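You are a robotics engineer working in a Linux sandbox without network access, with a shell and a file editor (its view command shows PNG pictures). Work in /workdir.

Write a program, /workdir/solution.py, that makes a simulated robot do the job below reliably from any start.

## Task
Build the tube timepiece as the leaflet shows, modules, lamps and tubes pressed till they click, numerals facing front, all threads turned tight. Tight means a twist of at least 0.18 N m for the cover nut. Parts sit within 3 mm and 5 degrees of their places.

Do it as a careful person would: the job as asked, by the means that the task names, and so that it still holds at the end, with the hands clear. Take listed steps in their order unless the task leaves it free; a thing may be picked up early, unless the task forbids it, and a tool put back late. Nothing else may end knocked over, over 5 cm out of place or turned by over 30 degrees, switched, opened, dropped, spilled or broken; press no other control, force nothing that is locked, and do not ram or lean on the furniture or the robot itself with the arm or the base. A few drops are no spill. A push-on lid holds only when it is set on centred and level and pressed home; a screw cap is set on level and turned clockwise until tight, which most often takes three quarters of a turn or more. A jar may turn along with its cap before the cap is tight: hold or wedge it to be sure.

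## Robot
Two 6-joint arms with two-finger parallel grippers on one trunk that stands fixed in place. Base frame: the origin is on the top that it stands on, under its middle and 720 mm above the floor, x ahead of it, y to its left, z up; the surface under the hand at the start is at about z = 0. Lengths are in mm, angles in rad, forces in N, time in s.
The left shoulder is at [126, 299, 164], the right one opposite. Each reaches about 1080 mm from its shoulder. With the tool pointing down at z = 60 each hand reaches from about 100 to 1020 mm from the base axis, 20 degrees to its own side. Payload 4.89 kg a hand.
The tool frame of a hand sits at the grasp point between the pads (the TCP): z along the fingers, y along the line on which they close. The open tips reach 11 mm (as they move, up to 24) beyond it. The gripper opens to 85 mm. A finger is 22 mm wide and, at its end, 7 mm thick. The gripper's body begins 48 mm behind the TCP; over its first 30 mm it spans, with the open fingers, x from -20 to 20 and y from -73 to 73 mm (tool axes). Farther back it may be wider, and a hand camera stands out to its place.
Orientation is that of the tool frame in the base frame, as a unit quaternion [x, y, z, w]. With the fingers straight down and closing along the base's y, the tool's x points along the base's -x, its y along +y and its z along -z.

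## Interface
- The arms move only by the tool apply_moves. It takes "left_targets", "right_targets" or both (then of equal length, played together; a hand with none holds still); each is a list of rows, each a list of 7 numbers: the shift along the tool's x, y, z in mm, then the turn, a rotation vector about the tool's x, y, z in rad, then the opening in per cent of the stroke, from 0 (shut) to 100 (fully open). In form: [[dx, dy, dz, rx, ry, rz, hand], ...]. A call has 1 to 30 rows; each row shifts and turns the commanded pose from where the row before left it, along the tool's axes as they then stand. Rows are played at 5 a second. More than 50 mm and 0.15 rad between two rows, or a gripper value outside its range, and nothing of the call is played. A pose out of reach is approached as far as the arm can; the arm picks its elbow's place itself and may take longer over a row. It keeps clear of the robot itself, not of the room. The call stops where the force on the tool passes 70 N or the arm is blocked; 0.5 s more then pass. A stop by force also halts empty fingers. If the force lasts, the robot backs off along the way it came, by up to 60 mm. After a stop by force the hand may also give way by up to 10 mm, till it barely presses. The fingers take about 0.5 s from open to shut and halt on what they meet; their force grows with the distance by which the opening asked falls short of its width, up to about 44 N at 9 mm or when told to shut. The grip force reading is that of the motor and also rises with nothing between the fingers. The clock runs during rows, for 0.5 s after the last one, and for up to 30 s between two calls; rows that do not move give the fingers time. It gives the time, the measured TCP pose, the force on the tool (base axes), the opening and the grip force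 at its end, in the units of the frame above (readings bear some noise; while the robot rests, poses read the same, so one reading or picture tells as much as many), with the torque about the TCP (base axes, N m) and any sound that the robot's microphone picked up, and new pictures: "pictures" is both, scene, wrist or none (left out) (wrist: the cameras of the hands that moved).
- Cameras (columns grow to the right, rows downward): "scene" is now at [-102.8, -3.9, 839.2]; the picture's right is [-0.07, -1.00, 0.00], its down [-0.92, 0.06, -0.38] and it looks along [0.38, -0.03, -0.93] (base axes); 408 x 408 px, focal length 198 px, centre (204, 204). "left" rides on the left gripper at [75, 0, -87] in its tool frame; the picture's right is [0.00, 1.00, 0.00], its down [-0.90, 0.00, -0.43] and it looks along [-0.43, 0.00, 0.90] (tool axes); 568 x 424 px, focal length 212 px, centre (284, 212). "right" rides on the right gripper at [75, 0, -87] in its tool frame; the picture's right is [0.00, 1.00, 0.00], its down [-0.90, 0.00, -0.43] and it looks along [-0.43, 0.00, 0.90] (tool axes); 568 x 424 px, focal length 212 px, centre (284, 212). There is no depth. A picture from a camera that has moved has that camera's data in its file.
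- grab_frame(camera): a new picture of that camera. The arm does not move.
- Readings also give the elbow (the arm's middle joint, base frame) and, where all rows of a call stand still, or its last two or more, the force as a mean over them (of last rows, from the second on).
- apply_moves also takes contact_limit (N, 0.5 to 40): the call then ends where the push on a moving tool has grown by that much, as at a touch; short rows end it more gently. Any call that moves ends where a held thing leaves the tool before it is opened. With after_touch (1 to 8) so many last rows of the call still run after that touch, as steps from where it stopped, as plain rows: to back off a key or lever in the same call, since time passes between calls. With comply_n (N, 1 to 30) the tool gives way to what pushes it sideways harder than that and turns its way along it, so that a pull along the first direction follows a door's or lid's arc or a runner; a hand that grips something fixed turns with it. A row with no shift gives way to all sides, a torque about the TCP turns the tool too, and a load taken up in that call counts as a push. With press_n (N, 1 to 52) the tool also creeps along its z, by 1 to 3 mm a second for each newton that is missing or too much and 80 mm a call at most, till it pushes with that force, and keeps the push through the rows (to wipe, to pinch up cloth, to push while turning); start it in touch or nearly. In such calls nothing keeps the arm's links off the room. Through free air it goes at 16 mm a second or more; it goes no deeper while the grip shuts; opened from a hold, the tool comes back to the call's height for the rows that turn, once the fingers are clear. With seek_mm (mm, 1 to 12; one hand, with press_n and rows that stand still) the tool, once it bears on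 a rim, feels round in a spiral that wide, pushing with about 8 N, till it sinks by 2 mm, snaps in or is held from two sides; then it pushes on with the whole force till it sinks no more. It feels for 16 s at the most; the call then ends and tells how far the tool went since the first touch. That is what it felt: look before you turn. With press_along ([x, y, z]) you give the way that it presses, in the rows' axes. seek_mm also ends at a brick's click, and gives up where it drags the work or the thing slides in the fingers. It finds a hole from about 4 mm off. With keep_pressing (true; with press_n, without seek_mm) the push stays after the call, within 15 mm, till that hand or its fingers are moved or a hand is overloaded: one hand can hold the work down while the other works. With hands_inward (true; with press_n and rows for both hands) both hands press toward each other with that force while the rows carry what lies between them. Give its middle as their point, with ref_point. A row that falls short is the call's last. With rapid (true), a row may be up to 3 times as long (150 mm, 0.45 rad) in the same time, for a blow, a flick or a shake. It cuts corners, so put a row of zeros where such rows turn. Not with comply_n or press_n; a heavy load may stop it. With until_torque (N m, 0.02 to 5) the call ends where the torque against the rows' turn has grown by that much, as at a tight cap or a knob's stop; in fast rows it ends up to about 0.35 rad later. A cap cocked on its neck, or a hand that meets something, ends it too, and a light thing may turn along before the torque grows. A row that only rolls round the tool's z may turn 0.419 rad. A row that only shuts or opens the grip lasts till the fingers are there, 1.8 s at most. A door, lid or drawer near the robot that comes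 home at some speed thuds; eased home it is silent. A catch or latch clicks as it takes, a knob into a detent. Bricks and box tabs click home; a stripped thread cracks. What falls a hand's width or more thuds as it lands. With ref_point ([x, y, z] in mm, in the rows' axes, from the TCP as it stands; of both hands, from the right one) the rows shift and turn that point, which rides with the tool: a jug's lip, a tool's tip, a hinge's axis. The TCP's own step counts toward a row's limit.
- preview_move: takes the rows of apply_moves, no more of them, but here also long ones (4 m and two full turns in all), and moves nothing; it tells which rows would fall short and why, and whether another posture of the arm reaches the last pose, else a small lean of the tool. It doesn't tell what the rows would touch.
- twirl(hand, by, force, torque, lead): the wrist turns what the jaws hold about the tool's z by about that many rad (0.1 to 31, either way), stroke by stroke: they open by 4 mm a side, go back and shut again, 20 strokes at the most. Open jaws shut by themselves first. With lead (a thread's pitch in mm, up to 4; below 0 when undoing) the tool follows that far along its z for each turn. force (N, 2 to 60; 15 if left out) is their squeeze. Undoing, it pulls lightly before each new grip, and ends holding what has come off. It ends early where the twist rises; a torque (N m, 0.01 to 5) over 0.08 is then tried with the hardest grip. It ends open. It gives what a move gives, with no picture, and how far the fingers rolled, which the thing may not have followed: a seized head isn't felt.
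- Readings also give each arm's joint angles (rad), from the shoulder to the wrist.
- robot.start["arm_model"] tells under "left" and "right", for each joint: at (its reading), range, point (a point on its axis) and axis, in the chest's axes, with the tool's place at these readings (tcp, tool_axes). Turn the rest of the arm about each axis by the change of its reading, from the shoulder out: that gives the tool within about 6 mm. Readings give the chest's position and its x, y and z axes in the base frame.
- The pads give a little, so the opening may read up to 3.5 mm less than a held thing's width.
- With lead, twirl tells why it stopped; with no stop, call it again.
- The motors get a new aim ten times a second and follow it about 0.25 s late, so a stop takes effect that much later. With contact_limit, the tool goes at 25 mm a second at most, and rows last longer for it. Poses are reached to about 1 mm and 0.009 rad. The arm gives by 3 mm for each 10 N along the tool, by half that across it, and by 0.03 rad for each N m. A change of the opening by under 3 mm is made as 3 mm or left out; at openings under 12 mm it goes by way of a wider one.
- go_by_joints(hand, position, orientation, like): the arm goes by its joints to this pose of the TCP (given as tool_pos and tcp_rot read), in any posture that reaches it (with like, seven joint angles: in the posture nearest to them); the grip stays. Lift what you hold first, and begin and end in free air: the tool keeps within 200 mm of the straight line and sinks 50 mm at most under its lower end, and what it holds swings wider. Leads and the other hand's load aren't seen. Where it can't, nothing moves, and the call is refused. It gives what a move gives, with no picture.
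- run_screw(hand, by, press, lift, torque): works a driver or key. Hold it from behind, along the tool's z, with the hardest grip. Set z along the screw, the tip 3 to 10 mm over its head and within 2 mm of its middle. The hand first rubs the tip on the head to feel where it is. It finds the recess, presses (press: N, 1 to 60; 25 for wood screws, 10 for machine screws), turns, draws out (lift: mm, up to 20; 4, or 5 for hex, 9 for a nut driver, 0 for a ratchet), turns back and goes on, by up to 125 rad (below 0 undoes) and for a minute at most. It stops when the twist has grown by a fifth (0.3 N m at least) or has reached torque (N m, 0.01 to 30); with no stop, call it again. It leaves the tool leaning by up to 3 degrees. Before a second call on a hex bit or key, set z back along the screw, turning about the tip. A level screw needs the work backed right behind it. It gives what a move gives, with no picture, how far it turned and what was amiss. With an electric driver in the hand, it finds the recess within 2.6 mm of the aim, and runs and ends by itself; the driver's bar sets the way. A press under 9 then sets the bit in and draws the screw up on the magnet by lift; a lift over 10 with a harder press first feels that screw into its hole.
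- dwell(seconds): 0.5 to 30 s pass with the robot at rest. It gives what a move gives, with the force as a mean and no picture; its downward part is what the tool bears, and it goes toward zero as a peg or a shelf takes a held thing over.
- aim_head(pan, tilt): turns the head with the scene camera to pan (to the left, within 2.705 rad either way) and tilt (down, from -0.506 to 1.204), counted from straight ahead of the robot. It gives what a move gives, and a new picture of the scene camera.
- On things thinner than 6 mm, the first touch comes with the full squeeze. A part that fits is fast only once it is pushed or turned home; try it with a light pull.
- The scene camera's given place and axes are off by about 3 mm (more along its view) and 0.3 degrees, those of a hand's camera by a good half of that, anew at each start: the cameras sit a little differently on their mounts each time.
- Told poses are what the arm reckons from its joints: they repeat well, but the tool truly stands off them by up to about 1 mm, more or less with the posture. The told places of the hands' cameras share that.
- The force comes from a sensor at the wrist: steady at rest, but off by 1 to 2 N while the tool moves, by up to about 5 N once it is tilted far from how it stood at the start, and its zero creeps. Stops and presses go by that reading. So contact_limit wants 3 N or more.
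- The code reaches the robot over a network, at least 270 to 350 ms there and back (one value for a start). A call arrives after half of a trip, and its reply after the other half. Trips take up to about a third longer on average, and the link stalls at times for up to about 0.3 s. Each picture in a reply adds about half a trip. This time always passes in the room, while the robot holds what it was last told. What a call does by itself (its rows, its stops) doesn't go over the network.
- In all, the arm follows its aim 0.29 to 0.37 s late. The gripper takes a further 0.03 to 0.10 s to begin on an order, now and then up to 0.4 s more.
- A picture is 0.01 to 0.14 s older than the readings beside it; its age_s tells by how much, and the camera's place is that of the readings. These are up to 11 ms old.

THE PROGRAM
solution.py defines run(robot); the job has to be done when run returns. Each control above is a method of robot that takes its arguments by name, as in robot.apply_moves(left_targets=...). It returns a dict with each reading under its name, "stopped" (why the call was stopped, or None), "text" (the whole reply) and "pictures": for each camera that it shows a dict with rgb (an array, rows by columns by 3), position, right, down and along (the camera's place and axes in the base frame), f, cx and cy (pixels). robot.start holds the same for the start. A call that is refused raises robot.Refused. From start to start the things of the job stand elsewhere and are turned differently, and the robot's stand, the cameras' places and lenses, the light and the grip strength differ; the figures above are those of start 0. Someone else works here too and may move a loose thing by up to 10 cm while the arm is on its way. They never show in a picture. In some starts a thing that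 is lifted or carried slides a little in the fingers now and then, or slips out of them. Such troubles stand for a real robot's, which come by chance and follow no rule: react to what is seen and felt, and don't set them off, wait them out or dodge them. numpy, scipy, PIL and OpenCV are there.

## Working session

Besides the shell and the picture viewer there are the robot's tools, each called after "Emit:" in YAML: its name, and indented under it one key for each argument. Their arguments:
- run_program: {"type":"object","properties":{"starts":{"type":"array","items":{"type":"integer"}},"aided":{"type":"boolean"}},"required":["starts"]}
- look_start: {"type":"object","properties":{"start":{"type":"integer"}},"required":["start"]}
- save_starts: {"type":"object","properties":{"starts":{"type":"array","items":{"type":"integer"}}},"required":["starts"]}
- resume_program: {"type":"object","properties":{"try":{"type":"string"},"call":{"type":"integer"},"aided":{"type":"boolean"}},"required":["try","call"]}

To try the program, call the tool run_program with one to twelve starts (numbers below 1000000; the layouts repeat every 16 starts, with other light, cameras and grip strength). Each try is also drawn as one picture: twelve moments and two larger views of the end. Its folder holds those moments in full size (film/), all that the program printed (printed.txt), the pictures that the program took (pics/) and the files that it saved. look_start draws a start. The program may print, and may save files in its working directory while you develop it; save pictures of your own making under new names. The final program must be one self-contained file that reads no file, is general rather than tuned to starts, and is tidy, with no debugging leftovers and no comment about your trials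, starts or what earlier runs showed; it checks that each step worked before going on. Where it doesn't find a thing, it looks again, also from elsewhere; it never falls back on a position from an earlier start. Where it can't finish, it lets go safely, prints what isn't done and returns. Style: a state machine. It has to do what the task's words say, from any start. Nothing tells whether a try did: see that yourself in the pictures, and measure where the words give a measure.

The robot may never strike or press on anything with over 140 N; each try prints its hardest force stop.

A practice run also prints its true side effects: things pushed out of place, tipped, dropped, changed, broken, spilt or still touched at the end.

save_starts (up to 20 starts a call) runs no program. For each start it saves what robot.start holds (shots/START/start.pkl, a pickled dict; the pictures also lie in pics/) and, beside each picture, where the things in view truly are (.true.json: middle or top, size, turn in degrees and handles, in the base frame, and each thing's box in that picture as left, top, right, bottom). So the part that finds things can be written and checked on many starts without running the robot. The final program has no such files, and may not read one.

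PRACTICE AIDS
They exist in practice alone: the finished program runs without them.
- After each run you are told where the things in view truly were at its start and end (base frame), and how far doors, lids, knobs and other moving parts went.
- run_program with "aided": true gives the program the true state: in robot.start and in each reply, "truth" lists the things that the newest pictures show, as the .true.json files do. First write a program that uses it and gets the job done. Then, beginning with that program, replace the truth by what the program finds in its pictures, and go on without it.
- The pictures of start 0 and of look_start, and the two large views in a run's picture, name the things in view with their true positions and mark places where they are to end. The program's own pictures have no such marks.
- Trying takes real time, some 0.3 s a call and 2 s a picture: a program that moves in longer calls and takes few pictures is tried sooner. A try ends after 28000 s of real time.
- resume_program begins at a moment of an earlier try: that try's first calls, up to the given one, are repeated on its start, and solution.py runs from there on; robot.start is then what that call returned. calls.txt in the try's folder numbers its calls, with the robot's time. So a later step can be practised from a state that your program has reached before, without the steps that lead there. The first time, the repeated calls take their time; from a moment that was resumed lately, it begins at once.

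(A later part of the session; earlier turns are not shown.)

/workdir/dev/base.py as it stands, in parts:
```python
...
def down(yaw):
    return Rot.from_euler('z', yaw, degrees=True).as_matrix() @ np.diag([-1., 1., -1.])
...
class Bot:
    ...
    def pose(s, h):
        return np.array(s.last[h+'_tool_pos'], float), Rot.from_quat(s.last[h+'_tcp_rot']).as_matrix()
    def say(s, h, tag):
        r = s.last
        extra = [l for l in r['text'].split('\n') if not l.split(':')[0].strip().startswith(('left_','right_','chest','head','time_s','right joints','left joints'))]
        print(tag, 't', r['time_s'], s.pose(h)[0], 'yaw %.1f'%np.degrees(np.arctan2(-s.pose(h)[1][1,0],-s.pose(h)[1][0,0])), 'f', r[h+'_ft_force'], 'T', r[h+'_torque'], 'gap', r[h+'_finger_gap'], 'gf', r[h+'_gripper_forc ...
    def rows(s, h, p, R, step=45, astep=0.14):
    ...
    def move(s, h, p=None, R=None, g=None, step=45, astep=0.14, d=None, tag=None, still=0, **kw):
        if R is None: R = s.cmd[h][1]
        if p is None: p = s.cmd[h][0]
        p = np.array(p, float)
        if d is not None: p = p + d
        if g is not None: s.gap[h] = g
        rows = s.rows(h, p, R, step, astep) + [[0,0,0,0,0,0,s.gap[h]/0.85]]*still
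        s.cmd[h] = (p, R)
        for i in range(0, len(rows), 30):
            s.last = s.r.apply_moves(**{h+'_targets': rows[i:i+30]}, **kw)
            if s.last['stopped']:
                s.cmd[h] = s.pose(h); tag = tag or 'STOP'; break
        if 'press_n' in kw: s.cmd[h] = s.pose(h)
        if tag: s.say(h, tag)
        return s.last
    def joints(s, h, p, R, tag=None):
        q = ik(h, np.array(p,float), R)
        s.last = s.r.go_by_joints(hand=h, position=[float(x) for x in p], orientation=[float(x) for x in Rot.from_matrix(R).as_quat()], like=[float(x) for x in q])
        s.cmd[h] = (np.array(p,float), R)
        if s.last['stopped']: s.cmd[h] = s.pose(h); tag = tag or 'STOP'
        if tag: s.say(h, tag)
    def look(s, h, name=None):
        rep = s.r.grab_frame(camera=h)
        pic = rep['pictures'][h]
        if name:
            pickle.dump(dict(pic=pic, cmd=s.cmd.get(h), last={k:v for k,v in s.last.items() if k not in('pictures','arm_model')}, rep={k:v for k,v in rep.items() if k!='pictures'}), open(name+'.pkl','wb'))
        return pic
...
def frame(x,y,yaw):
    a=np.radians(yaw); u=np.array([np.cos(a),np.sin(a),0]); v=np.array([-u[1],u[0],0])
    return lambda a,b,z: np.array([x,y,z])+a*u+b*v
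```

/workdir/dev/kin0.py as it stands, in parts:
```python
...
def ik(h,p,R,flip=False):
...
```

```bash
cd /workdir && cat > dev/e13.py <<'EOF'
def yawok(h,p,yaw):
    q=ik(h,np.array(p,float),down(yaw)); return q is not None and abs(q[6])<2.95
def run(robot):
    b=Bot(robot); h='right'
    b.move('left',[250,470,330])
    P=frame(188,87,-124); PY=-124
    b.move(h,[380,-100,265])
    J=lambda p,yaw: b.joints(h,np.round(p),down(yaw))
    for name,(x,y,yaw,ztop),du,su in (('c',(405,-255,-92,15.6),6,0),('t',(408,-178,-92,15.6),4,70),('s',(257,-478,91,8.6),12,-75)):
        M=frame(x,y,yaw); fl=180
        J(M(du,0,150),yaw+fl); b.move(h,g=30)
        b.move(h,d=[0,0,round(ztop+25.5)-150]); b.move(h,g=0,tag=name+' shut'); b.look(h,name+'1')
        b.move(h,d=[0,0,15],step=5); b.move(h,d=[0,0,90])
        if name=='s': J([300,-200,150],0)
        J(P(su+du,25,130),PY+fl)
        b.move(h,d=[0,0,74-130])
        b.move(h,d=[0,0,-16],step=1,contact_limit=5,tag='ins')
        b.move(h,still=5,press_n=40,seek_mm=3,tag='seek')
        b.move(h,g=30,tag='open'); b.move(h,d=[0,0,80]); b.look(h,name+'5')
    for k,((x,y),su) in enumerate((((312,-278),120),((289,-324),-120))):
        J([x,y,130],20); b.move(h,g=30); b.move(h,[x,y,27]); b.move(h,g=0,tag='sp shut'); b.move(h,d=[0,0,100]); b.look(h,'sp%d'%k)
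        J(P(su,-18,130),PY+180); b.move(h,d=[0,0,83-130]); b.look(h,'spo%d'%k)
        b.move(h,d=[0,0,-31],step=1.5,contact_limit=4,tag='sp ins')
        if b.pose(h)[0][2]>65: b.move(h,still=5,press_n=8,seek_mm=4,tag='seek')
        b.move(h,g=24); b.move(h,d=[0,0,70]); b.look(h,'spd%d'%k)
    C=frame(374,40,-92)
    J(C(0,0,130),88); b.move(h,g=55); b.move(h,C(0,0,32)); b.move(h,g=0,tag='cov shut'); b.move(h,d=[0,0,100]); b.look(h,'cov0')
    J(P(0,-18,130),PY+180); b.move(h,d=[0,0,77-130]); b.look(h,'cov1')
    b.move(h,d=[0,0,-22],step=1,contact_limit=4,tag='cov ins')
    if b.pose(h)[0][2]>66: b.move(h,still=5,press_n=8,seek_mm=4,tag='seek')
    b.move(h,g=46); b.move(h,d=[0,0,70],g=46); b.move(h,g=85); b.look(h,'cov2')
    for k,((x,y),su) in enumerate((((310,-215),120),((242,-156),-120))):
        J([x,y,130],20); b.move(h,g=45); b.move(h,[x,y,27]); b.move(h,g=0,tag='nut shut'); b.move(h,d=[0,0,100]); b.look(h,'n%d'%k)
        J(P(su,-18,130),PY+180); b.move(h,d=[0,0,83-130]); b.look(h,'no%d'%k)
        b.move(h,d=[0,0,-23],step=1,contact_limit=4,tag='nut ins')
        b.move(h,still=5,press_n=8,seek_mm=3,tag='seek')
        for i in range(2):
            b.last=robot.twirl(hand=h,by=20,force=15,torque=0.3,lead=1.0); b.say(h,'twirl')
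            if 'stopped' in b.last['text']: break
        b.cmd[h]=b.pose(h); b.gap[h]=40
        b.move(h,d=[0,0,70]); b.look(h,'nd%d'%k)
EOF
cat dev/base.py dev/kin0.py dev/e13.py > solution.py
```

```text
(no output)
```

Emit:
run_program:
  starts: [0]
  aided: true

```text
start 0: the program crashed; ended at 82 s after 31 calls; force stops 0; side effects: none; picture: runs/016_start0/film.png
truly, at the start (base frame, mm): clock plinth middle [188.0, 87.0, 26.0], turned -124.0 degrees; cover spacer middle [312.0, -278.0, 6.0], turned 169.0 degrees; clock cover middle [374.0, 40.0, 14.0], turned -92.0 degrees; controller module middle [405.0, -255.0, 16.0], turned -92.0 degrees; timekeeper module middle [408.0, -178.0, 16.0], turned -92.0 degrees; cover nut middle [310.0, -215.0, 8.0], turned 75.0 degrees; digit tube middle [307.0, 423.0, 39.0], turned -91.0 degrees; digit tube middle [359.0, 422.0, 39.0], turned -56.0 degrees; digit tube middle [306.0, 373.0, 39.0], turned -111.0 degrees; digit tube middle [358.0, 372.0, 39.0], turned -81.0 degrees; digit tube middle [305.0, 323.0, 39.0], turned -131.0 degrees; digit tube middle [357.0, 322.0, 39.0], turned -76.0 degrees; dot lamp middle [304.0, 273.0, 29.0], turned -91.0 degrees; dot lamp middle [356.0, 272.0, 29.0], turned -91.0 degrees; leaflet middle [539.0, -50.0, 133.0], turned -90.0 degrees; cover rest middle [374.0, 40.0, 6.0], turned -92.0 degrees
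truly, at the end (base frame, mm): clock plinth middle [185.0, 81.0, 26.0], turned -124.0 degrees; clock cover middle [374.0, 40.0, 14.0], turned -92.0 degrees; supply module middle [257.0, -478.0, 10.0], turned 91.0 degrees; controller module middle [205.0, 68.0, 41.0], turned -124.0 degrees; timekeeper module middle [165.0, 9.0, 42.0], turned -122.0 degrees; cover nut middle [242.0, -156.0, 8.0], turned -41.0 degrees; cover nut middle [310.0, -215.0, 8.0], turned 75.0 degrees; digit tube middle [307.0, 423.0, 39.0], turned -91.0 degrees; digit tube middle [359.0, 422.0, 39.0], turned -56.0 degrees; digit tube middle [306.0, 373.0, 39.0], turned -111.0 degrees; digit tube middle [358.0, 372.0, 39.0], turned -81.0 degrees; digit tube middle [305.0, 323.0, 39.0], turned -131.0 degrees; digit tube middle [357.0, 322.0, 39.0], turned -76.0 degrees; dot lamp middle [304.0, 273.0, 29.0], turned -91.0 degrees; dot lamp middle [356.0, 272.0, 29.0], turned -91.0 degrees; cover rest middle [374.0, 40.0, 6.0], turned -92.0 degrees
c shut t 11.8 [ 404.7 -261.    41. ] yaw 88.2 f [0.3, -0.4, -0.1] T [0.07, 0.05, 0.01] gap 16.0 gf 43.6 | 
ins t 22.3 [205.3  68.6  68.7] yaw 55.9 f [0.6, -0.5, -0.1] T [0.14, 0.09, 0.01] gap 16.0 gf 43.4 | stopped in row 9 (right hand): CONTACT
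seek t 39.9 [201.6  65.8  65.9] yaw 55.5 f [-4.9, -7.6, 8.9] T [-0.23, 0.16, 0.03] gap 16.0 gf 44.2 | the right tool went since the first touch: [-3.7, -3.0, -2.6]
open t 41.8 [201.6  65.7  65.9] yaw 55.4 f [0.1, 0.3, -0.9] T [-0.04, 0.01, 0.0] gap 29.5 gf 0.1 | 
t shut t 50.6 [ 407.9 -181.9   41.1] yaw 87.9 f [0.1, -0.1, 0.4] T [0.01, 0.03, 0.01] gap 19.6 gf 43.9 | 
ins t 60.5 [166.9  11.7  70. ] yaw 56.1 f [0.2, 0.0, 0.4] T [0.03, 0.02, 0.0] gap 19.6 gf 43.7 | stopped in row 7 (right hand): CONTACT
seek t 78.1 [166.1  12.1  69.2] yaw 56.8 f [2.1, -6.1, 8.4] T [-0.1, 0.01, -0.02] gap 19.6 gf 43.8 | the right tool went since the first touch: [-0.8, 0.4, -0.8]
open t 79.9 [166.1  12.4  69.2] yaw 56.8 f [0.8, -0.2, -0.2] T [0.03, 0.12, 0.0] gap 30.1 gf 0.1 | 
Traceback (most recent call last):
  File "solution.py", line 104, in run
    J(M(du,0,150),yaw+fl); b.move(h,g=30)
    ~^^^^^^^^^^^^^^^^^^^^
  File "solution.py", line 101, in <lambda>
    J=lambda p,yaw: b.joints(h,np.round(p),down(yaw))
                    ~~~~~~~~^^^^^^^^^^^^^^^^^^^^^^^^^
  File "solution.py", line 45, in joints
    s.last = s.r.go_by_joints(hand=h, position=[float(x) for x in p], orientation=[float(x) for x in Rot.from_matrix(R).as_quat()], like=[float(x) for x in q])
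             ~~~~~~~~~~~~~~~~^^^^^^^^^^^^^^^^^^^^^^^^^^^^^^^^^^^^^^^^^^^^^^^^^^^^^^^^^^^^^^^^^^^^^^^^^^^^^^^^^^^^^^^^^^^^^^^^^^^^^^^^^^^^^^^^^^^^^^^^^^^^^^^^^^
Refused: it found no way there; nothing moved
```

```bash
cd /workdir && cat runs/016_start0/printed.txt | cut -c1-420 | head -24
```

```text
c shut t 11.8 [ 404.7 -261.    41. ] yaw 88.2 f [0.3, -0.4, -0.1] T [0.07, 0.05, 0.01] gap 16.0 gf 43.6 | 
ins t 22.3 [205.3  68.6  68.7] yaw 55.9 f [0.6, -0.5, -0.1] T [0.14, 0.09, 0.01] gap 16.0 gf 43.4 | stopped in row 9 (right hand): CONTACT
seek t 39.9 [201.6  65.8  65.9] yaw 55.5 f [-4.9, -7.6, 8.9] T [-0.23, 0.16, 0.03] gap 16.0 gf 44.2 | the right tool went since the first touch: [-3.7, -3.0, -2.6]
open t 41.8 [201.6  65.7  65.9] yaw 55.4 f [0.1, 0.3, -0.9] T [-0.04, 0.01, 0.0] gap 29.5 gf 0.1 | 
t shut t 50.6 [ 407.9 -181.9   41.1] yaw 87.9 f [0.1, -0.1, 0.4] T [0.01, 0.03, 0.01] gap 19.6 gf 43.9 | 
ins t 60.5 [166.9  11.7  70. ] yaw 56.1 f [0.2, 0.0, 0.4] T [0.03, 0.02, 0.0] gap 19.6 gf 43.7 | stopped in row 7 (right hand): CONTACT
seek t 78.1 [166.1  12.1  69.2] yaw 56.8 f [2.1, -6.1, 8.4] T [-0.1, 0.01, -0.02] gap 19.6 gf 43.8 | the right tool went since the first touch: [-0.8, 0.4, -0.8]
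open t 79.9 [166.1  12.4  69.2] yaw 56.8 f [0.8, -0.2, -0.2] T [0.03, 0.12, 0.0] gap 30.1 gf 0.1 | 
Traceback (most recent call last):
  File "solution.py", line 104, in run
    J(M(du,0,150),yaw+fl); b.move(h,g=30)
    ~^^^^^^^^^^^^^^^^^^^^
  File "solution.py", line 101, in <lambda>
    J=lambda p,yaw: b.joints(h,np.round(p),down(yaw))
                    ~~~~~~~~^^^^^^^^^^^^^^^^^^^^^^^^^
  File "solution.py", line 45, in joints
    s.last = s.r.go_by_joints(hand=h, position=[float(x) for x in p], orientation=[float(x) for x in Rot.from_matrix(R).as_quat()], like=[float(x) for x in q])
             ~~~~~~~~~~~~~~~~^^^^^^^^^^^^^^^^^^^^^^^^^^^^^^^^^^^^^^^^^^^^^^^^^^^^^^^^^^^^^^^^^^^^^^^^^^^^^^^^^^^^^^^^^^^^^^^^^^^^^^^^^^^^^^^^^^^^^^^^^^^^^^^^^^
```

```bash
cd /workdir && cat > dev/e14.py <<'EOF'
def probe(b,h,p,yaw,n,zs,force=8,lim=4):
    out=[]
    for dy in range(n,-n-1,-1):
        row=[]
        for dx in range(-n,n+1):
            b.joints(h,np.round(p)+[dx,dy,0],down(yaw))
            b.move(h,d=[0,0,-zs],step=1,contact_limit=lim); z0=b.pose(h)[0][2]
            b.move(h,still=4,press_n=force); z=b.pose(h)[0]
            row.append('%.1f>%.1f'%(z0,z[2]))
            if 'heard' in b.last['text']: b.say(h,'heard')
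            b.move(h,d=[0,0,p[2]-z[2]+force*.35+1],step=8)
        print('dy',dy,' '.join(row))
def run(robot):
    b=Bot(robot); h='right'
    b.move('left',[250,470,330])
    P=frame(188,87,-124); PY=-124
    b.move(h,[380,-100,265])
    J=lambda p,yaw: b.joints(h,np.round(p),down(yaw))
    for name,(x,y,yaw,ztop),du,su in (('t',(408,-178,-92,15.6),4,70),):
        M=frame(x,y,yaw); fl=180
        J(M(du,0,150),yaw+fl); b.move(h,g=30)
        b.move(h,d=[0,0,round(ztop+25.5)-150]); b.look(h,name+'0'); b.move(h,g=0,tag=name+' shut'); b.look(h,name+'1')
        b.move(h,d=[0,0,15],step=5); b.move(h,d=[0,0,90]); b.look(h,name+'2')
        J(P(su+du,25,130),PY+fl)
        J(P(su+du,25,74),PY+fl); b.look(h,name+'3'); print(b.cmd[h][0])
        probe(b,h,P(su+du,25,73),PY+fl,2,9)
        J(P(su+du,25,74),PY+fl); b.look(h,name+'4')
EOF
cat dev/base.py dev/kin0.py dev/e14.py > solution.py
```

```text
(no output)
```

Emit:
run_program:
  starts: [0]
  aided: true

```text
start 0: the program ran to its end; ended at 185 s after 116 calls; force stops 0; side effects: tc timekeeper is still touched; picture: runs/017_start0/film.png
truly, at the start (base frame, mm): clock plinth middle [188.0, 87.0, 26.0], turned -124.0 degrees; cover spacer middle [312.0, -278.0, 6.0], turned 169.0 degrees; clock cover middle [374.0, 40.0, 14.0], turned -92.0 degrees; controller module middle [405.0, -255.0, 16.0], turned -92.0 degrees; timekeeper module middle [408.0, -178.0, 16.0], turned -92.0 degrees; cover nut middle [310.0, -215.0, 8.0], turned 75.0 degrees; digit tube middle [307.0, 423.0, 39.0], turned -91.0 degrees; digit tube middle [359.0, 422.0, 39.0], turned -56.0 degrees; digit tube middle [306.0, 373.0, 39.0], turned -111.0 degrees; digit tube middle [358.0, 372.0, 39.0],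 turned -81.0 degrees; digit tube middle [305.0, 323.0, 39.0], turned -131.0 degrees; digit tube middle [357.0, 322.0, 39.0], turned -76.0 degrees; dot lamp middle [304.0, 273.0, 29.0], turned -91.0 degrees; dot lamp middle [356.0, 272.0, 29.0], turned -91.0 degrees; leaflet middle [539.0, -50.0, 133.0], turned -90.0 degrees; cover rest middle [374.0, 40.0, 6.0], turned -92.0 degrees
truly, at the end (base frame, mm): clock plinth middle [190.0, 85.0, 26.0], turned -124.0 degrees; clock cover middle [374.0, 40.0, 14.0], turned -92.0 degrees; supply module middle [257.0, -478.0, 10.0], turned 91.0 degrees; timekeeper module middle [169.0, 15.0, 49.0], turned -124.0 degrees; cover nut middle [242.0, -156.0, 8.0], turned -41.0 degrees; digit tube middle [307.0, 423.0, 39.0], turned -91.0 degrees; digit tube middle [359.0, 422.0, 39.0], turned -56.0 degrees; digit tube middle [306.0, 373.0, 39.0], turned -111.0 degrees; digit tube middle [358.0, 372.0, 39.0], turned -81.0 degrees; digit tube middle [305.0, 323.0, 39.0], turned -131.0 degrees; digit tube middle [357.0, 322.0, 39.0], turned -76.0 degrees; dot lamp middle [304.0, 273.0, 29.0], turned -91.0 degrees; dot lamp middle [356.0, 272.0, 29.0], turned -91.0 degrees; cover rest middle [374.0, 40.0, 6.0], turned -92.0 degrees; tube holder middle [331.0, 348.0, 7.0], turned -91.0 degrees; leaflet middle [539.0, -50.0, 133.0], turned -90.0 degrees
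7 | stopped in row 6 (right hand): CONTACT
STOP t 81.1 [169.1  13.3  70.1] yaw 56.1 f [0.6, -0.2, 0.5] T [0.05, 0.08, 0.01] gap 19.6 gf 44.3 | stopped in row 6 (right hand): CONTACT
dy 1 70.0>70.0 69.9>69.7 69.8>69.8 70.1>70.1 70.1>70.1
STOP t 87.7 [165.3  12.1  69.6] yaw 56.1 f [1.1, 0.2, -0.2] T [0.07, 0.08, 0.0] gap 19.6 gf 43.6 | stopped in row 6 (right hand): CONTACT
STOP t 94.4 [165.7  12.4  70. ] yaw 56.1 f [0.9, 0.0, -0.4] T [0.07, 0.08, 0.0] gap 19.6 gf 43.9 | stopped in row 6 (right hand): CONTACT
STOP t 101.4 [166.5  12.3  69.9] yaw 56.1 f [0.3, 1.1, -0.1] T [-0.02, 0.03, 0.02] gap 19.6 gf 43.3 | stopped in row 6 (right hand): CONTACT
STOP t 107.9 [167.5  12.4  69.8] yaw 56.1 f [0.0, -0.4, -0.3] T [0.14, 0.03, 0.01] gap 19.6 gf 43.7 | stopped in row 6 (right hand): CONTACT
STOP t 114.4 [168.6  12.1  69.9] yaw 56.1 f [0.5, -0.5, 0.1] T [0.07, 0.07, 0.0] gap 19.6 gf 43.4 | stopped in row 6 (right hand): CONTACT
dy 0 69.6>68.9 70.0>68.7 69.9>69.0 69.8>69.3 69.9>69.8
STOP t 120.8 [164.9  11.3  70.2] yaw 56.1 f [1.3, -0.1, -0.1] T [0.04, 0.16, 0.01] gap 19.6 gf 43.5 | stopped in row 6 (right hand): CONTACT
STOP t 127.3 [165.9  11.3  70.1] yaw 56.1 f [0.5, 0.4, -0.3] T [-0.04, 0.08, 0.02] gap 19.6 gf 44.1 | stopped in row 7 (right hand): CONTACT
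STOP t 133.8 [167.1  11.5  69.6] yaw 56.1 f [0.3, -0.5, -0.8] T [0.16, -0.05, 0.0] gap 19.6 gf 44.0 | stopped in row 6 (right hand): CONTACT
STOP t 140.5 [167.9  11.1  69.6] yaw 56.1 f [0.5, 0.1, 0.1] T [0.1, 0.06, 0.0] gap 19.6 gf 44.2 | stopped in row 6 (right hand): CONTACT
STOP t 146.9 [168.9  11.3  70. ] yaw 56.1 f [0.4, 0.0, 0.1] T [0.1, 0.03, 0.01] gap 19.6 gf 43.6 | stopped in row 6 (right hand): CONTACT
dy -1 70.2>70.2 70.1>70.0 69.6>68.7 69.6>69.1 70.0>69.9
STOP t 153.2 [164.7   9.8  70. ] yaw 56.1 f [0.4, -0.3, 0.4] T [0.04, 0.06, 0.01] gap 19.6 gf 43.8 | stopped in row 5 (right hand): CONTACT
STOP t 159.7 [165.8  10.   69.9] yaw 56.1 f [0.3, 0.1, -0.1] T [0.01, 0.03, 0.01] gap 19.6 gf 43.7 | stopped in row 6 (right hand): CONTACT
STOP t 166.1 [166.8   9.9  70. ] yaw 56.1 f [-0.1, -0.1, 0.4] T [0.02, -0.02, 0.01] gap 19.6 gf 43.9 | stopped in row 6 (right hand): CONTACT
STOP t 172.7 [168.    9.9  69.4] yaw 56.1 f [0.9, 1.2, -1.1] T [0.01, 0.02, 0.0] gap 19.6 gf 43.7 | stopped in row 7 (right hand): CONTACT
STOP t 179.5 [169.1  10.7  69.3] yaw 56.1 f [0.9, 0.7, -0.5] T [0.08, 0.04, 0.01] gap 19.6 gf 44.1 | stopped in row 7 (right hand): CONTACT
dy -2 70.0>70.0 69.9>69.9 70.0>70.0 69.4>68.5 69.3>68.6
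```

```bash
cd /workdir && grep -v STOP runs/017_start0/printed.txt | cut -c1-200; python dev/show.py b runs/017_start0/t{0,1,2,3,4}.pkl -c 3 -r -g 0.7 --crop 134,160,434,380 -s 2
```

```text
t shut t 12.0 [ 407.8 -181.8   41.2] yaw 88.1 f [0.2, -0.4, 0.6] T [0.07, 0.03, 0.01] gap 19.6 gf 43.6 | 
[167.  12.  74.]
dy 2 70.1>70.1 70.1>70.1 70.0>69.9 69.8>69.8 70.0>69.9
dy 1 70.0>70.0 69.9>69.7 69.8>69.8 70.1>70.1 70.1>70.1
dy 0 69.6>68.9 70.0>68.7 69.9>69.0 69.8>69.3 69.9>69.8
dy -1 70.2>70.2 70.1>70.0 69.6>68.7 69.6>69.1 70.0>69.9
dy -2 70.0>70.0 69.9>69.9 70.0>70.0 69.4>68.5 69.3>68.6
```

View /workdir/view/b.png

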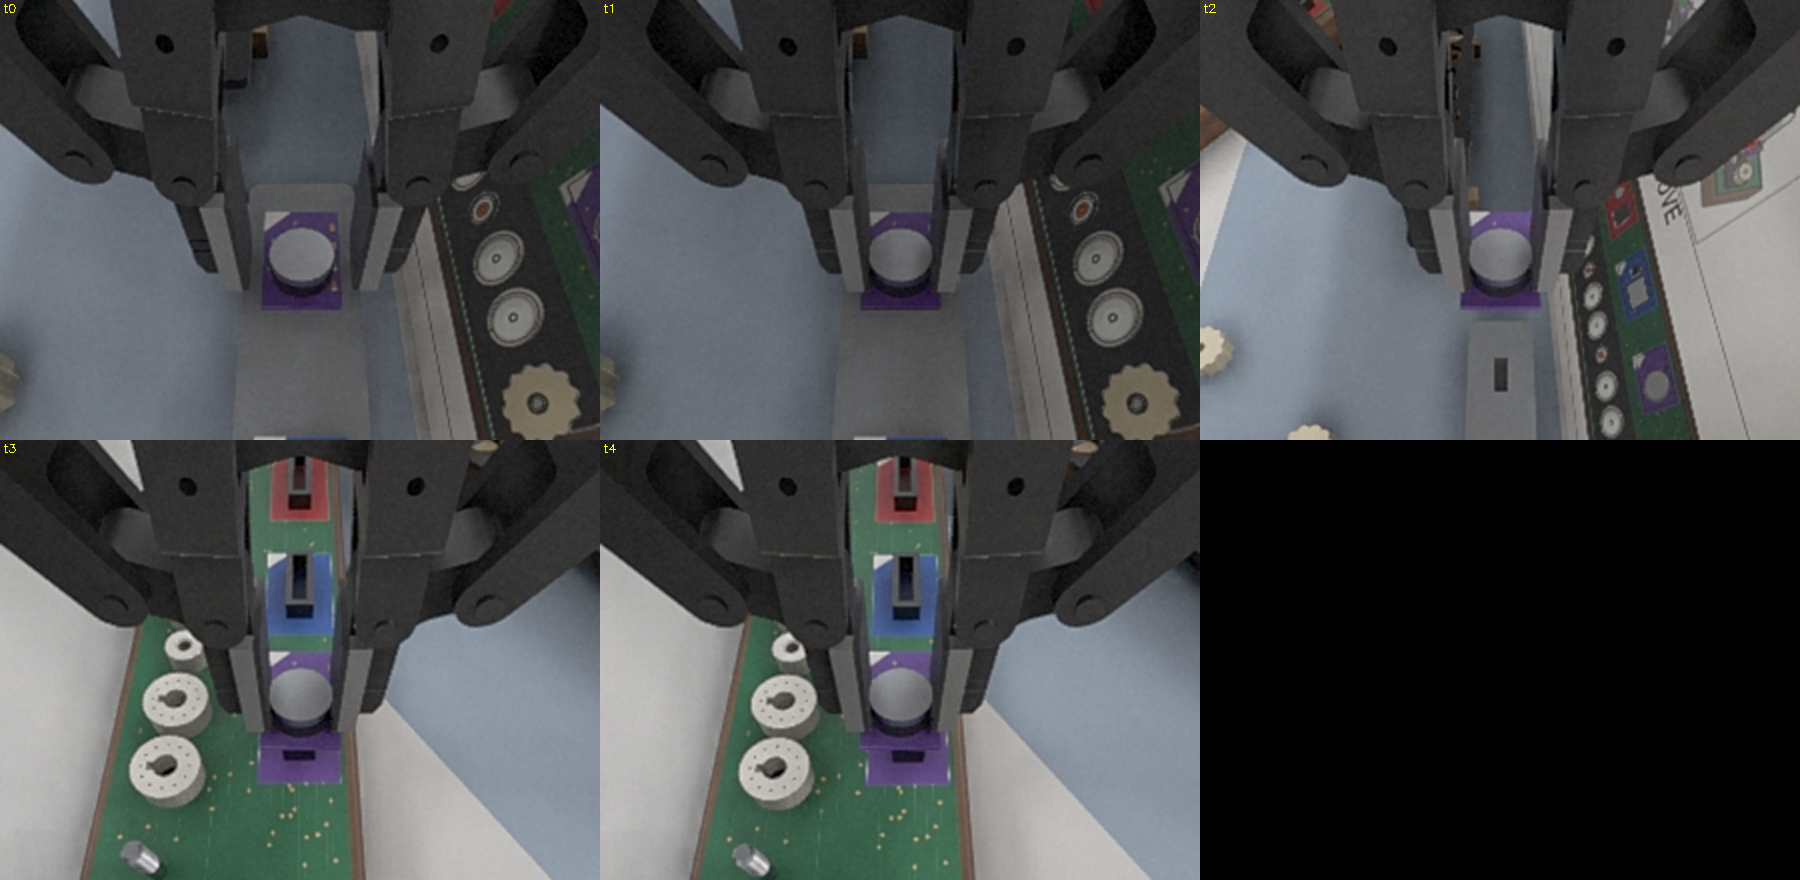

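```bash
cd /workdir && sed -i "s/s.cmd\[h\] = s.pose(h); tag = tag or 'STOP'; break/s.cmd[h] = s.pose(h); tag = tag or ('contact_limit' not in kw and 'STOP'); break/" dev/base.py && cat > dev/e15.py <<'EOF'
def run(robot):
    b=Bot(robot); h='right'
    b.move('left',[250,470,330])
    P=frame(188,87,-124); PY=-124
    b.move(h,[380,-100,265])
    J=lambda p,yaw: b.joints(h,np.round(p),down(yaw))
    for k,((x,y),su) in enumerate((((312,-278),120),((289,-324),-120))):
        J([x,y,130],20); b.move(h,g=30); b.move(h,[x,y,27]); b.move(h,g=0,tag='sp shut'); b.move(h,d=[0,0,100]); b.look(h,'sp%d'%k)
        J(P(su,-18,130),PY+180); b.move(h,d=[0,0,83-130]); b.look(h,'spo%d'%k)
        b.move(h,d=[0,0,-31],step=1.5,contact_limit=4,tag='sp ins')
        if b.pose(h)[0][2]>65: b.move(h,still=5,press_n=8,seek_mm=4,tag='seek')
        b.move(h,g=24); b.move(h,d=[0,0,70]); b.look(h,'spd%d'%k)
    C=frame(374,40,-92)
    J(C(0,0,130),88); b.move(h,g=55); b.move(h,d=[0,0,-98]); b.move(h,g=0,tag='cov shut'); b.move(h,d=[0,0,100]); b.look(h,'cov0')
    J(P(0,-18,130),PY+180); b.move(h,d=[0,0,77-130]); b.look(h,'cov1')
    b.move(h,d=[0,0,-22],step=1,contact_limit=4,tag='cov ins')
    if b.pose(h)[0][2]>66: b.move(h,still=5,press_n=8,seek_mm=4,tag='seek')
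    b.move(h,g=46); b.move(h,d=[0,0,70],g=46); b.move(h,g=85); b.look(h,'cov2')
    for k,((x,y),su) in enumerate((((310,-215),120),((242,-156),-120))):
        J([x,y,130],20); b.move(h,g=45); b.move(h,[x,y,27]); b.move(h,g=0,tag='nut shut'); b.move(h,d=[0,0,100]); b.look(h,'n%d'%k)
        J(P(su,-18,130),PY+180); b.move(h,d=[0,0,83-130]); b.look(h,'no%d'%k)
        b.move(h,d=[0,0,-23],step=1,contact_limit=4,tag='nut ins')
        b.move(h,still=5,press_n=6,tag='press')
        for i in range(2):
            b.last=robot.twirl(hand=h,by=20,force=15,torque=0.3,lead=1.0); b.say(h,'twirl')
            if 'stopped' in b.last['text']: break
        b.cmd[h]=b.pose(h); b.gap[h]=40
        b.move(h,d=[0,0,70]); b.look(h,'nd%d'%k)
    J([380,-300,200],0)
    h='left'
    for k,((x,y),su) in enumerate((((304,273),37.5),((356,272),-37.5))):
        J([x,y,150],-91); b.move(h,g=28); b.move(h,[x,y,48]); b.look(h,'la%d'%k); b.move(h,g=0,tag='lamp shut'); b.move(h,d=[0,0,20],step=5); b.move(h,d=[0,0,100]); b.look(h,'lb%d'%k)
        J(P(su,-18,150),PY); b.move(h,d=[0,0,-60]); b.look(h,'lc%d'%k)
        b.move(h,d=[0,0,-23],step=1,contact_limit=4,tag='lamp ins')
        for n in (10,20,30,40):
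            b.move(h,still=5,press_n=n,tag='p%d'%n)
            if 'heard' in b.last['text']: break
        b.move(h,g=24); b.move(h,d=[0,0,90]); b.look(h,'ld%d'%k)
    for k,((x,y,yaw),su) in enumerate((((307,423,-91),88),((359,422,-56),62),((306,373,-111),13))):
        J([x,y,150],yaw); b.move(h,g=32); b.move(h,[x,y,62]); b.look(h,'ta%d'%k); b.move(h,g=0,tag='tube shut'); b.move(h,d=[0,0,20],step=5); b.move(h,d=[0,0,100]); b.look(h,'tb%d'%k)
        J(P(su,-18,180),PY); b.move(h,d=[0,0,-75]); b.look(h,'tc%d'%k)
        b.move(h,d=[0,0,-23],step=1,contact_limit=4,tag='tube ins')
        for n in (10,20,30,40):
            b.move(h,still=5,press_n=n,tag='p%d'%n)
            if 'heard' in b.last['text']: break
        b.move(h,g=30); b.move(h,d=[0,0,90]); b.look(h,'td%d'%k)
EOF
cat dev/base.py dev/kin0.py dev/e15.py > solution.py
```

```text
(no output)
```

Emit:
run_program:
  starts: [0]
  aided: true

```text
start 0: the program crashed; ended at 13 s after 9 calls; force stops 0; side effects: tc spacer0 is still touched; picture: runs/018_start0/film.png
truly, at the start (base frame, mm): clock plinth middle [188.0, 87.0, 26.0], turned -124.0 degrees; cover spacer middle [312.0, -278.0, 6.0], turned 169.0 degrees; clock cover middle [374.0, 40.0, 14.0], turned -92.0 degrees; controller module middle [405.0, -255.0, 16.0], turned -92.0 degrees; timekeeper module middle [408.0, -178.0, 16.0], turned -92.0 degrees; cover nut middle [310.0, -215.0, 8.0], turned 75.0 degrees; digit tube middle [307.0, 423.0, 39.0], turned -91.0 degrees; digit tube middle [359.0, 422.0, 39.0], turned -56.0 degrees; digit tube middle [306.0, 373.0, 39.0], turned -111.0 degrees; digit tube middle [358.0, 372.0, 39.0], turned -81.0 degrees; digit tube middle [305.0, 323.0, 39.0], turned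 -131.0 degrees; digit tube middle [357.0, 322.0, 39.0], turned -76.0 degrees; dot lamp middle [304.0, 273.0, 29.0], turned -91.0 degrees; dot lamp middle [356.0, 272.0, 29.0], turned -91.0 degrees; leaflet middle [539.0, -50.0, 133.0], turned -90.0 degrees; cover rest middle [374.0, 40.0, 6.0], turned -92.0 degrees
truly, at the end (base frame, mm): clock plinth middle [188.0, 87.0, 26.0], turned -124.0 degrees; cover spacer middle [312.0, -278.0, 106.0], turned 169.0 degrees; cover spacer middle [289.0, -324.0, 6.0], turned -17.0 degrees; clock cover middle [374.0, 40.0, 14.0], turned -92.0 degrees; supply module middle [257.0, -478.0, 10.0], turned 91.0 degrees; controller module middle [405.0, -255.0, 16.0], turned -92.0 degrees; timekeeper module middle [408.0, -178.0, 16.0], turned -92.0 degrees; cover nut middle [242.0, -156.0, 8.0], turned -41.0 degrees; cover nut middle [310.0, -215.0, 8.0], turned 75.0 degrees; digit tube middle [307.0, 423.0, 39.0], turned -91.0 degrees; digit tube middle [359.0, 422.0, 39.0], turned -56.0 degrees; digit tube middle [306.0, 373.0, 39.0], turned -111.0 degrees; digit tube middle [358.0, 372.0, 39.0], turned -81.0 degrees; digit tube middle [305.0, 323.0, 39.0], turned -131.0 degrees; digit tube middle [357.0, 322.0, 39.0], turned -76.0 degrees; dot lamp middle [304.0, 273.0, 29.0], turned -91.0 degrees
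sp shut t 10.5 [ 311.8 -277.7   27.3] yaw 20.0 f [0.0, -0.5, 0.0] T [0.07, 0.02, 0.01] gap 14.0 gf 43.8 | 
Traceback (most recent call last):
  File "solution.py", line 102, in run
    J(P(su,-18,130),PY+180); b.move(h,d=[0,0,83-130]); b.look(h,'spo%d'%k)
    ~^^^^^^^^^^^^^^^^^^^^^^
  File "solution.py", line 99, in <lambda>
    J=lambda p,yaw: b.joints(h,np.round(p),down(yaw))
                    ~~~~~~~~^^^^^^^^^^^^^^^^^^^^^^^^^
  File "solution.py", line 45, in joints
    s.last = s.r.go_by_joints(hand=h, position=[float(x) for x in p], orientation=[float(x) for x in Rot.from_matrix(R).as_quat()], like=[float(x) for x in q])
             ~~~~~~~~~~~~~~~~^^^^^^^^^^^^^^^^^^^^^^^^^^^^^^^^^^^^^^^^^^^^^^^^^^^^^^^^^^^^^^^^^^^^^^^^^^^^^^^^^^^^^^^^^^^^^^^^^^^^^^^^^^^^^^^^^^^^^^^^^^^^^^^^^^
Refused: it found no way there; nothing moved
```

```bash
cd /workdir && cat runs/018_start0/printed.txt | cut -c1-360 | head -22
```

```text
sp shut t 10.5 [ 311.8 -277.7   27.3] yaw 20.0 f [0.0, -0.5, 0.0] T [0.07, 0.02, 0.01] gap 14.0 gf 43.8 | 
Traceback (most recent call last):
  File "solution.py", line 102, in run
    J(P(su,-18,130),PY+180); b.move(h,d=[0,0,83-130]); b.look(h,'spo%d'%k)
    ~^^^^^^^^^^^^^^^^^^^^^^
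  File "solution.py", line 99, in <lambda>
    J=lambda p,yaw: b.joints(h,np.round(p),down(yaw))
                    ~~~~~~~~^^^^^^^^^^^^^^^^^^^^^^^^^
  File "solution.py", line 45, in joints
    s.last = s.r.go_by_joints(hand=h, position=[float(x) for x in p], orientation=[float(x) for x in Rot.from_matrix(R).as_quat()], like=[float(x) for x in q])
             ~~~~~~~~~~~~~~~~^^^^^^^^^^^^^^^^^^^^^^^^^^^^^^^^^^^^^^^^^^^^^^^^^^^^^^^^^^^^^^^^^^^^^^^^^^^^^^^^^^^^^^^^^^^^^^^^^^^^^^^^^^^^^^^^^^^^^^^^^^^^^^^^^^
Refused: it found no way there; nothing moved
```

```bash
cd /workdir && sed -i 's/J(P(su,-18,130),PY+180); b.move(h,d=\[0,0,83-130\])/J(P(su,-18,130),170 if su>0 else 56); b.move(h,d=[0,0,83-130])/' dev/e15.py && cat dev/base.py dev/kin0.py dev/e15.py > solution.py
```

```text
(no output)
```

Emit:
run_program:
  starts: [0]
  aided: true

```text
start 0: the program crashed; ended at 13 s after 9 calls; force stops 0; side effects: tc spacer0 is still touched; picture: runs/019_start0/film.png
truly, at the start (base frame, mm): clock plinth middle [188.0, 87.0, 26.0], turned -124.0 degrees; cover spacer middle [312.0, -278.0, 6.0], turned 169.0 degrees; clock cover middle [374.0, 40.0, 14.0], turned -92.0 degrees; controller module middle [405.0, -255.0, 16.0], turned -92.0 degrees; timekeeper module middle [408.0, -178.0, 16.0], turned -92.0 degrees; cover nut middle [310.0, -215.0, 8.0], turned 75.0 degrees; digit tube middle [307.0, 423.0, 39.0], turned -91.0 degrees; digit tube middle [359.0, 422.0, 39.0], turned -56.0 degrees; digit tube middle [306.0, 373.0, 39.0], turned -111.0 degrees; digit tube middle [358.0, 372.0, 39.0], turned -81.0 degrees; digit tube middle [305.0, 323.0, 39.0], turned -131.0 degrees; digit tube middle [357.0, 322.0, 39.0], turned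 -76.0 degrees; dot lamp middle [304.0, 273.0, 29.0], turned -91.0 degrees; dot lamp middle [356.0, 272.0, 29.0], turned -91.0 degrees; leaflet middle [539.0, -50.0, 133.0], turned -90.0 degrees; cover rest middle [374.0, 40.0, 6.0], turned -92.0 degrees
truly, at the end (base frame, mm): clock plinth middle [188.0, 87.0, 26.0], turned -124.0 degrees; cover spacer middle [312.0, -278.0, 106.0], turned 169.0 degrees; cover spacer middle [289.0, -324.0, 6.0], turned -17.0 degrees; clock cover middle [374.0, 40.0, 14.0], turned -92.0 degrees; supply module middle [257.0, -478.0, 10.0], turned 91.0 degrees; controller module middle [405.0, -255.0, 16.0], turned -92.0 degrees; timekeeper module middle [408.0, -178.0, 16.0], turned -92.0 degrees; cover nut middle [242.0, -156.0, 8.0], turned -41.0 degrees; cover nut middle [310.0, -215.0, 8.0], turned 75.0 degrees; digit tube middle [307.0, 423.0, 39.0], turned -91.0 degrees; digit tube middle [359.0, 422.0, 39.0], turned -56.0 degrees; digit tube middle [306.0, 373.0, 39.0], turned -111.0 degrees; digit tube middle [358.0, 372.0, 39.0], turned -81.0 degrees; digit tube middle [305.0, 323.0, 39.0], turned -131.0 degrees; digit tube middle [357.0, 322.0, 39.0], turned -76.0 degrees; dot lamp middle [304.0, 273.0, 29.0], turned -91.0 degrees
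sp shut t 10.7 [ 311.7 -277.7   27. ] yaw 20.0 f [-0.1, -0.4, -0.1] T [0.06, 0.0, 0.01] gap 14.0 gf 43.9 | 
Traceback (most recent call last):
  File "solution.py", line 102, in run
    J(P(su,-18,130),170 if su>0 else 56); b.move(h,d=[0,0,83-130]); b.look(h,'spo%d'%k)
    ~^^^^^^^^^^^^^^^^^^^^^^^^^^^^^^^^^^^
  File "solution.py", line 99, in <lambda>
    J=lambda p,yaw: b.joints(h,np.round(p),down(yaw))
                    ~~~~~~~~^^^^^^^^^^^^^^^^^^^^^^^^^
  File "solution.py", line 45, in joints
    s.last = s.r.go_by_joints(hand=h, position=[float(x) for x in p], orientation=[float(x) for x in Rot.from_matrix(R).as_quat()], like=[float(x) for x in q])
             ~~~~~~~~~~~~~~~~^^^^^^^^^^^^^^^^^^^^^^^^^^^^^^^^^^^^^^^^^^^^^^^^^^^^^^^^^^^^^^^^^^^^^^^^^^^^^^^^^^^^^^^^^^^^^^^^^^^^^^^^^^^^^^^^^^^^^^^^^^^^^^^^^^
Refused: it found no way there; nothing moved
```

```bash
cd /workdir && cat runs/019_start0/printed.txt | cut -c1-360 | head -26
```

```text
sp shut t 10.7 [ 311.7 -277.7   27. ] yaw 20.0 f [-0.1, -0.4, -0.1] T [0.06, 0.0, 0.01] gap 14.0 gf 43.9 | 
Traceback (most recent call last):
  File "solution.py", line 102, in run
    J(P(su,-18,130),170 if su>0 else 56); b.move(h,d=[0,0,83-130]); b.look(h,'spo%d'%k)
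    ~^^^^^^^^^^^^^^^^^^^^^^^^^^^^^^^^^^^
  File "solution.py", line 99, in <lambda>
    J=lambda p,yaw: b.joints(h,np.round(p),down(yaw))
                    ~~~~~~~~^^^^^^^^^^^^^^^^^^^^^^^^^
  File "solution.py", line 45, in joints
    s.last = s.r.go_by_joints(hand=h, position=[float(x) for x in p], orientation=[float(x) for x in Rot.from_matrix(R).as_quat()], like=[float(x) for x in q])
             ~~~~~~~~~~~~~~~~^^^^^^^^^^^^^^^^^^^^^^^^^^^^^^^^^^^^^^^^^^^^^^^^^^^^^^^^^^^^^^^^^^^^^^^^^^^^^^^^^^^^^^^^^^^^^^^^^^^^^^^^^^^^^^^^^^^^^^^^^^^^^^^^^^
Refused: it found no way there; nothing moved
```

```bash
cd /workdir && cat > dev/e16.py <<'EOF'
import re,json
def run(robot):
    b=Bot(robot); h='right'
    b.move('left',[250,470,330])
    b.move(h,[300,-100,200])
    out=[]
    for g in (85,20):
      b.move(h,g=g)
      for z in (60,130):
        for az in (0,-50,-100,50):
            row=[]
            for yaw in (-90,-45,0,45,90,135,180):
                a=np.radians(az); d=np.array([np.cos(a),np.sin(a),0])
                p0,R0=b.cmd[h]; R=down(yaw); rows=[]
                pts=[(np.array([250,-100,200.]),down(yaw/2)),(d*200+[0,0,z],R)]+[(d*r+[0,0,z],R) for r in range(190,20,-10)]
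                for p,R1 in pts:
                    rows.append([*map(float,R0.T@(p-p0)),*map(float,Rot.from_matrix(R0.T@R1).as_rotvec()),g/.85]); p0,R0=p,R1
                t=robot.preview_move(right_targets=rows)['text']
                m=re.search(r'\(row (\d+): (.*?); short by ([\d.]+) mm and ([\d.]+)',t)
                if m:
                    k=int(m[1]); row.append('%d%s'%(200-10*(k-2)+float(m[3]) if k>2 else -1,m[2][-4:])); out.append(dict(g=g,z=z,az=az,yaw=yaw,k=k,short=float(m[3]),why=m[2]))
                else: row.append('ok')
            print(g,z,az,row)
    json.dump(out,open('prev.json','w'))
    print(set(o['why'] for o in out))
EOF
cat dev/base.py dev/kin0.py dev/e16.py > solution.py
```

```text
(no output)
```

Emit:
run_program:
  starts: [0]
  aided: true

```text
start 0: the program ran to its end; ended at 47 s after 116 calls; force stops 0; side effects: none; picture: runs/020_start0/film.png
truly, at the start (base frame, mm): clock plinth middle [188.0, 87.0, 26.0], turned -124.0 degrees; cover spacer middle [312.0, -278.0, 6.0], turned 169.0 degrees; clock cover middle [374.0, 40.0, 14.0], turned -92.0 degrees; controller module middle [405.0, -255.0, 16.0], turned -92.0 degrees; timekeeper module middle [408.0, -178.0, 16.0], turned -92.0 degrees; cover nut middle [310.0, -215.0, 8.0], turned 75.0 degrees; digit tube middle [307.0, 423.0, 39.0], turned -91.0 degrees; digit tube middle [359.0, 422.0, 39.0], turned -56.0 degrees; digit tube middle [306.0, 373.0, 39.0], turned -111.0 degrees; digit tube middle [358.0, 372.0, 39.0], turned -81.0 degrees; digit tube middle [305.0, 323.0, 39.0], turned -131.0 degrees; digit tube middle [357.0, 322.0, 39.0], turned -76.0 degrees; dot lamp middle [304.0, 273.0, 29.0], turned -91.0 degrees; dot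 lamp middle [356.0, 272.0, 29.0], turned -91.0 degrees; leaflet middle [539.0, -50.0, 133.0], turned -90.0 degrees; cover rest middle [374.0, 40.0, 6.0], turned -92.0 degrees
truly, at the end (base frame, mm): clock plinth middle [188.0, 87.0, 26.0], turned -124.0 degrees; cover spacer middle [312.0, -278.0, 6.0], turned 169.0 degrees; cover spacer middle [289.0, -324.0, 6.0], turned -17.0 degrees; clock cover middle [374.0, 40.0, 14.0], turned -92.0 degrees; supply module middle [257.0, -478.0, 10.0], turned 91.0 degrees; controller module middle [405.0, -255.0, 16.0], turned -92.0 degrees; timekeeper module middle [408.0, -178.0, 16.0], turned -92.0 degrees; cover nut middle [242.0, -156.0, 8.0], turned -41.0 degrees; cover nut middle [310.0, -215.0, 8.0], turned 75.0 degrees; digit tube middle [307.0, 423.0, 39.0], turned -91.0 degrees; digit tube middle [359.0, 422.0, 39.0], turned -56.0 degrees; digit tube middle [306.0, 373.0, 39.0], turned -111.0 degrees; digit tube middle [358.0, 372.0, 39.0], turned -81.0 degrees; digit tube middle [305.0, 323.0, 39.0], turned -131.0 degrees; digit tube middle [357.0, 322.0, 39.0], turned -76.0 degrees; dot lamp middle [304.0, 273.0, 29.0], turned -91.0 degrees
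85 60 0 ['101body', '89 arm', '101body', '88 arm', '101body', '89 arm', '81 arm']
85 60 -50 ['84body', '106body', '92body', '106body', '84body', '66body', '92body']
85 60 -100 ['119body', '95body', '102body', '79body', '74body', '95body', '102body']
85 60 50 ['-1 arm', '-1 arm', '-1 arm', '-1 arm', '-1 arm', '-1 arm', '-1 arm']
85 130 0 ['131 arm', '132 arm', '131 arm', '132 arm', '131 arm', '132 arm', '131 arm']
85 130 -50 ['59 arm', '95body', '59 arm', '84body', '59 arm', '59 arm', '59 arm']
85 130 -100 ['119body', '67body', '96body', '67body', '74body', '70body', '96body']
85 130 50 ['-1 arm', '-1 arm', '-1 arm', '-1 arm', '-1 arm', '-1 arm', '-1 arm']
20 60 0 ['81 arm', '81 arm', '101body', '81 arm', '81 arm', '81 arm', '81 arm']
20 60 -50 ['74body', '106body', '76body', '84body', '74body', '66body', '76body']
20 60 -100 ['119body', '77body', '86body', '72body', '74body', '77body', '86body']
20 60 50 ['-1 arm', '-1 arm', '-1 arm', '-1 arm', '-1 arm', '-1 arm', '-1 arm']
20 130 0 ['131 arm', '132 arm', '131 arm', '132 arm', '131 arm', '132 arm', '131 arm']
20 130 -50 ['59 arm', '95body', '59 arm', '69body', '59 arm', '59 arm', '59 arm']
20 130 -100 ['119body', '67body', '86body', '64body', '74body', '70body', '86body']
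20 130 50 ['-1 arm', '-1 arm', '-1 arm', '-1 arm', '-1 arm', '-1 arm', '-1 arm']
{"the arm would meet the robot's body", 'the arm would meet the other arm'}
```

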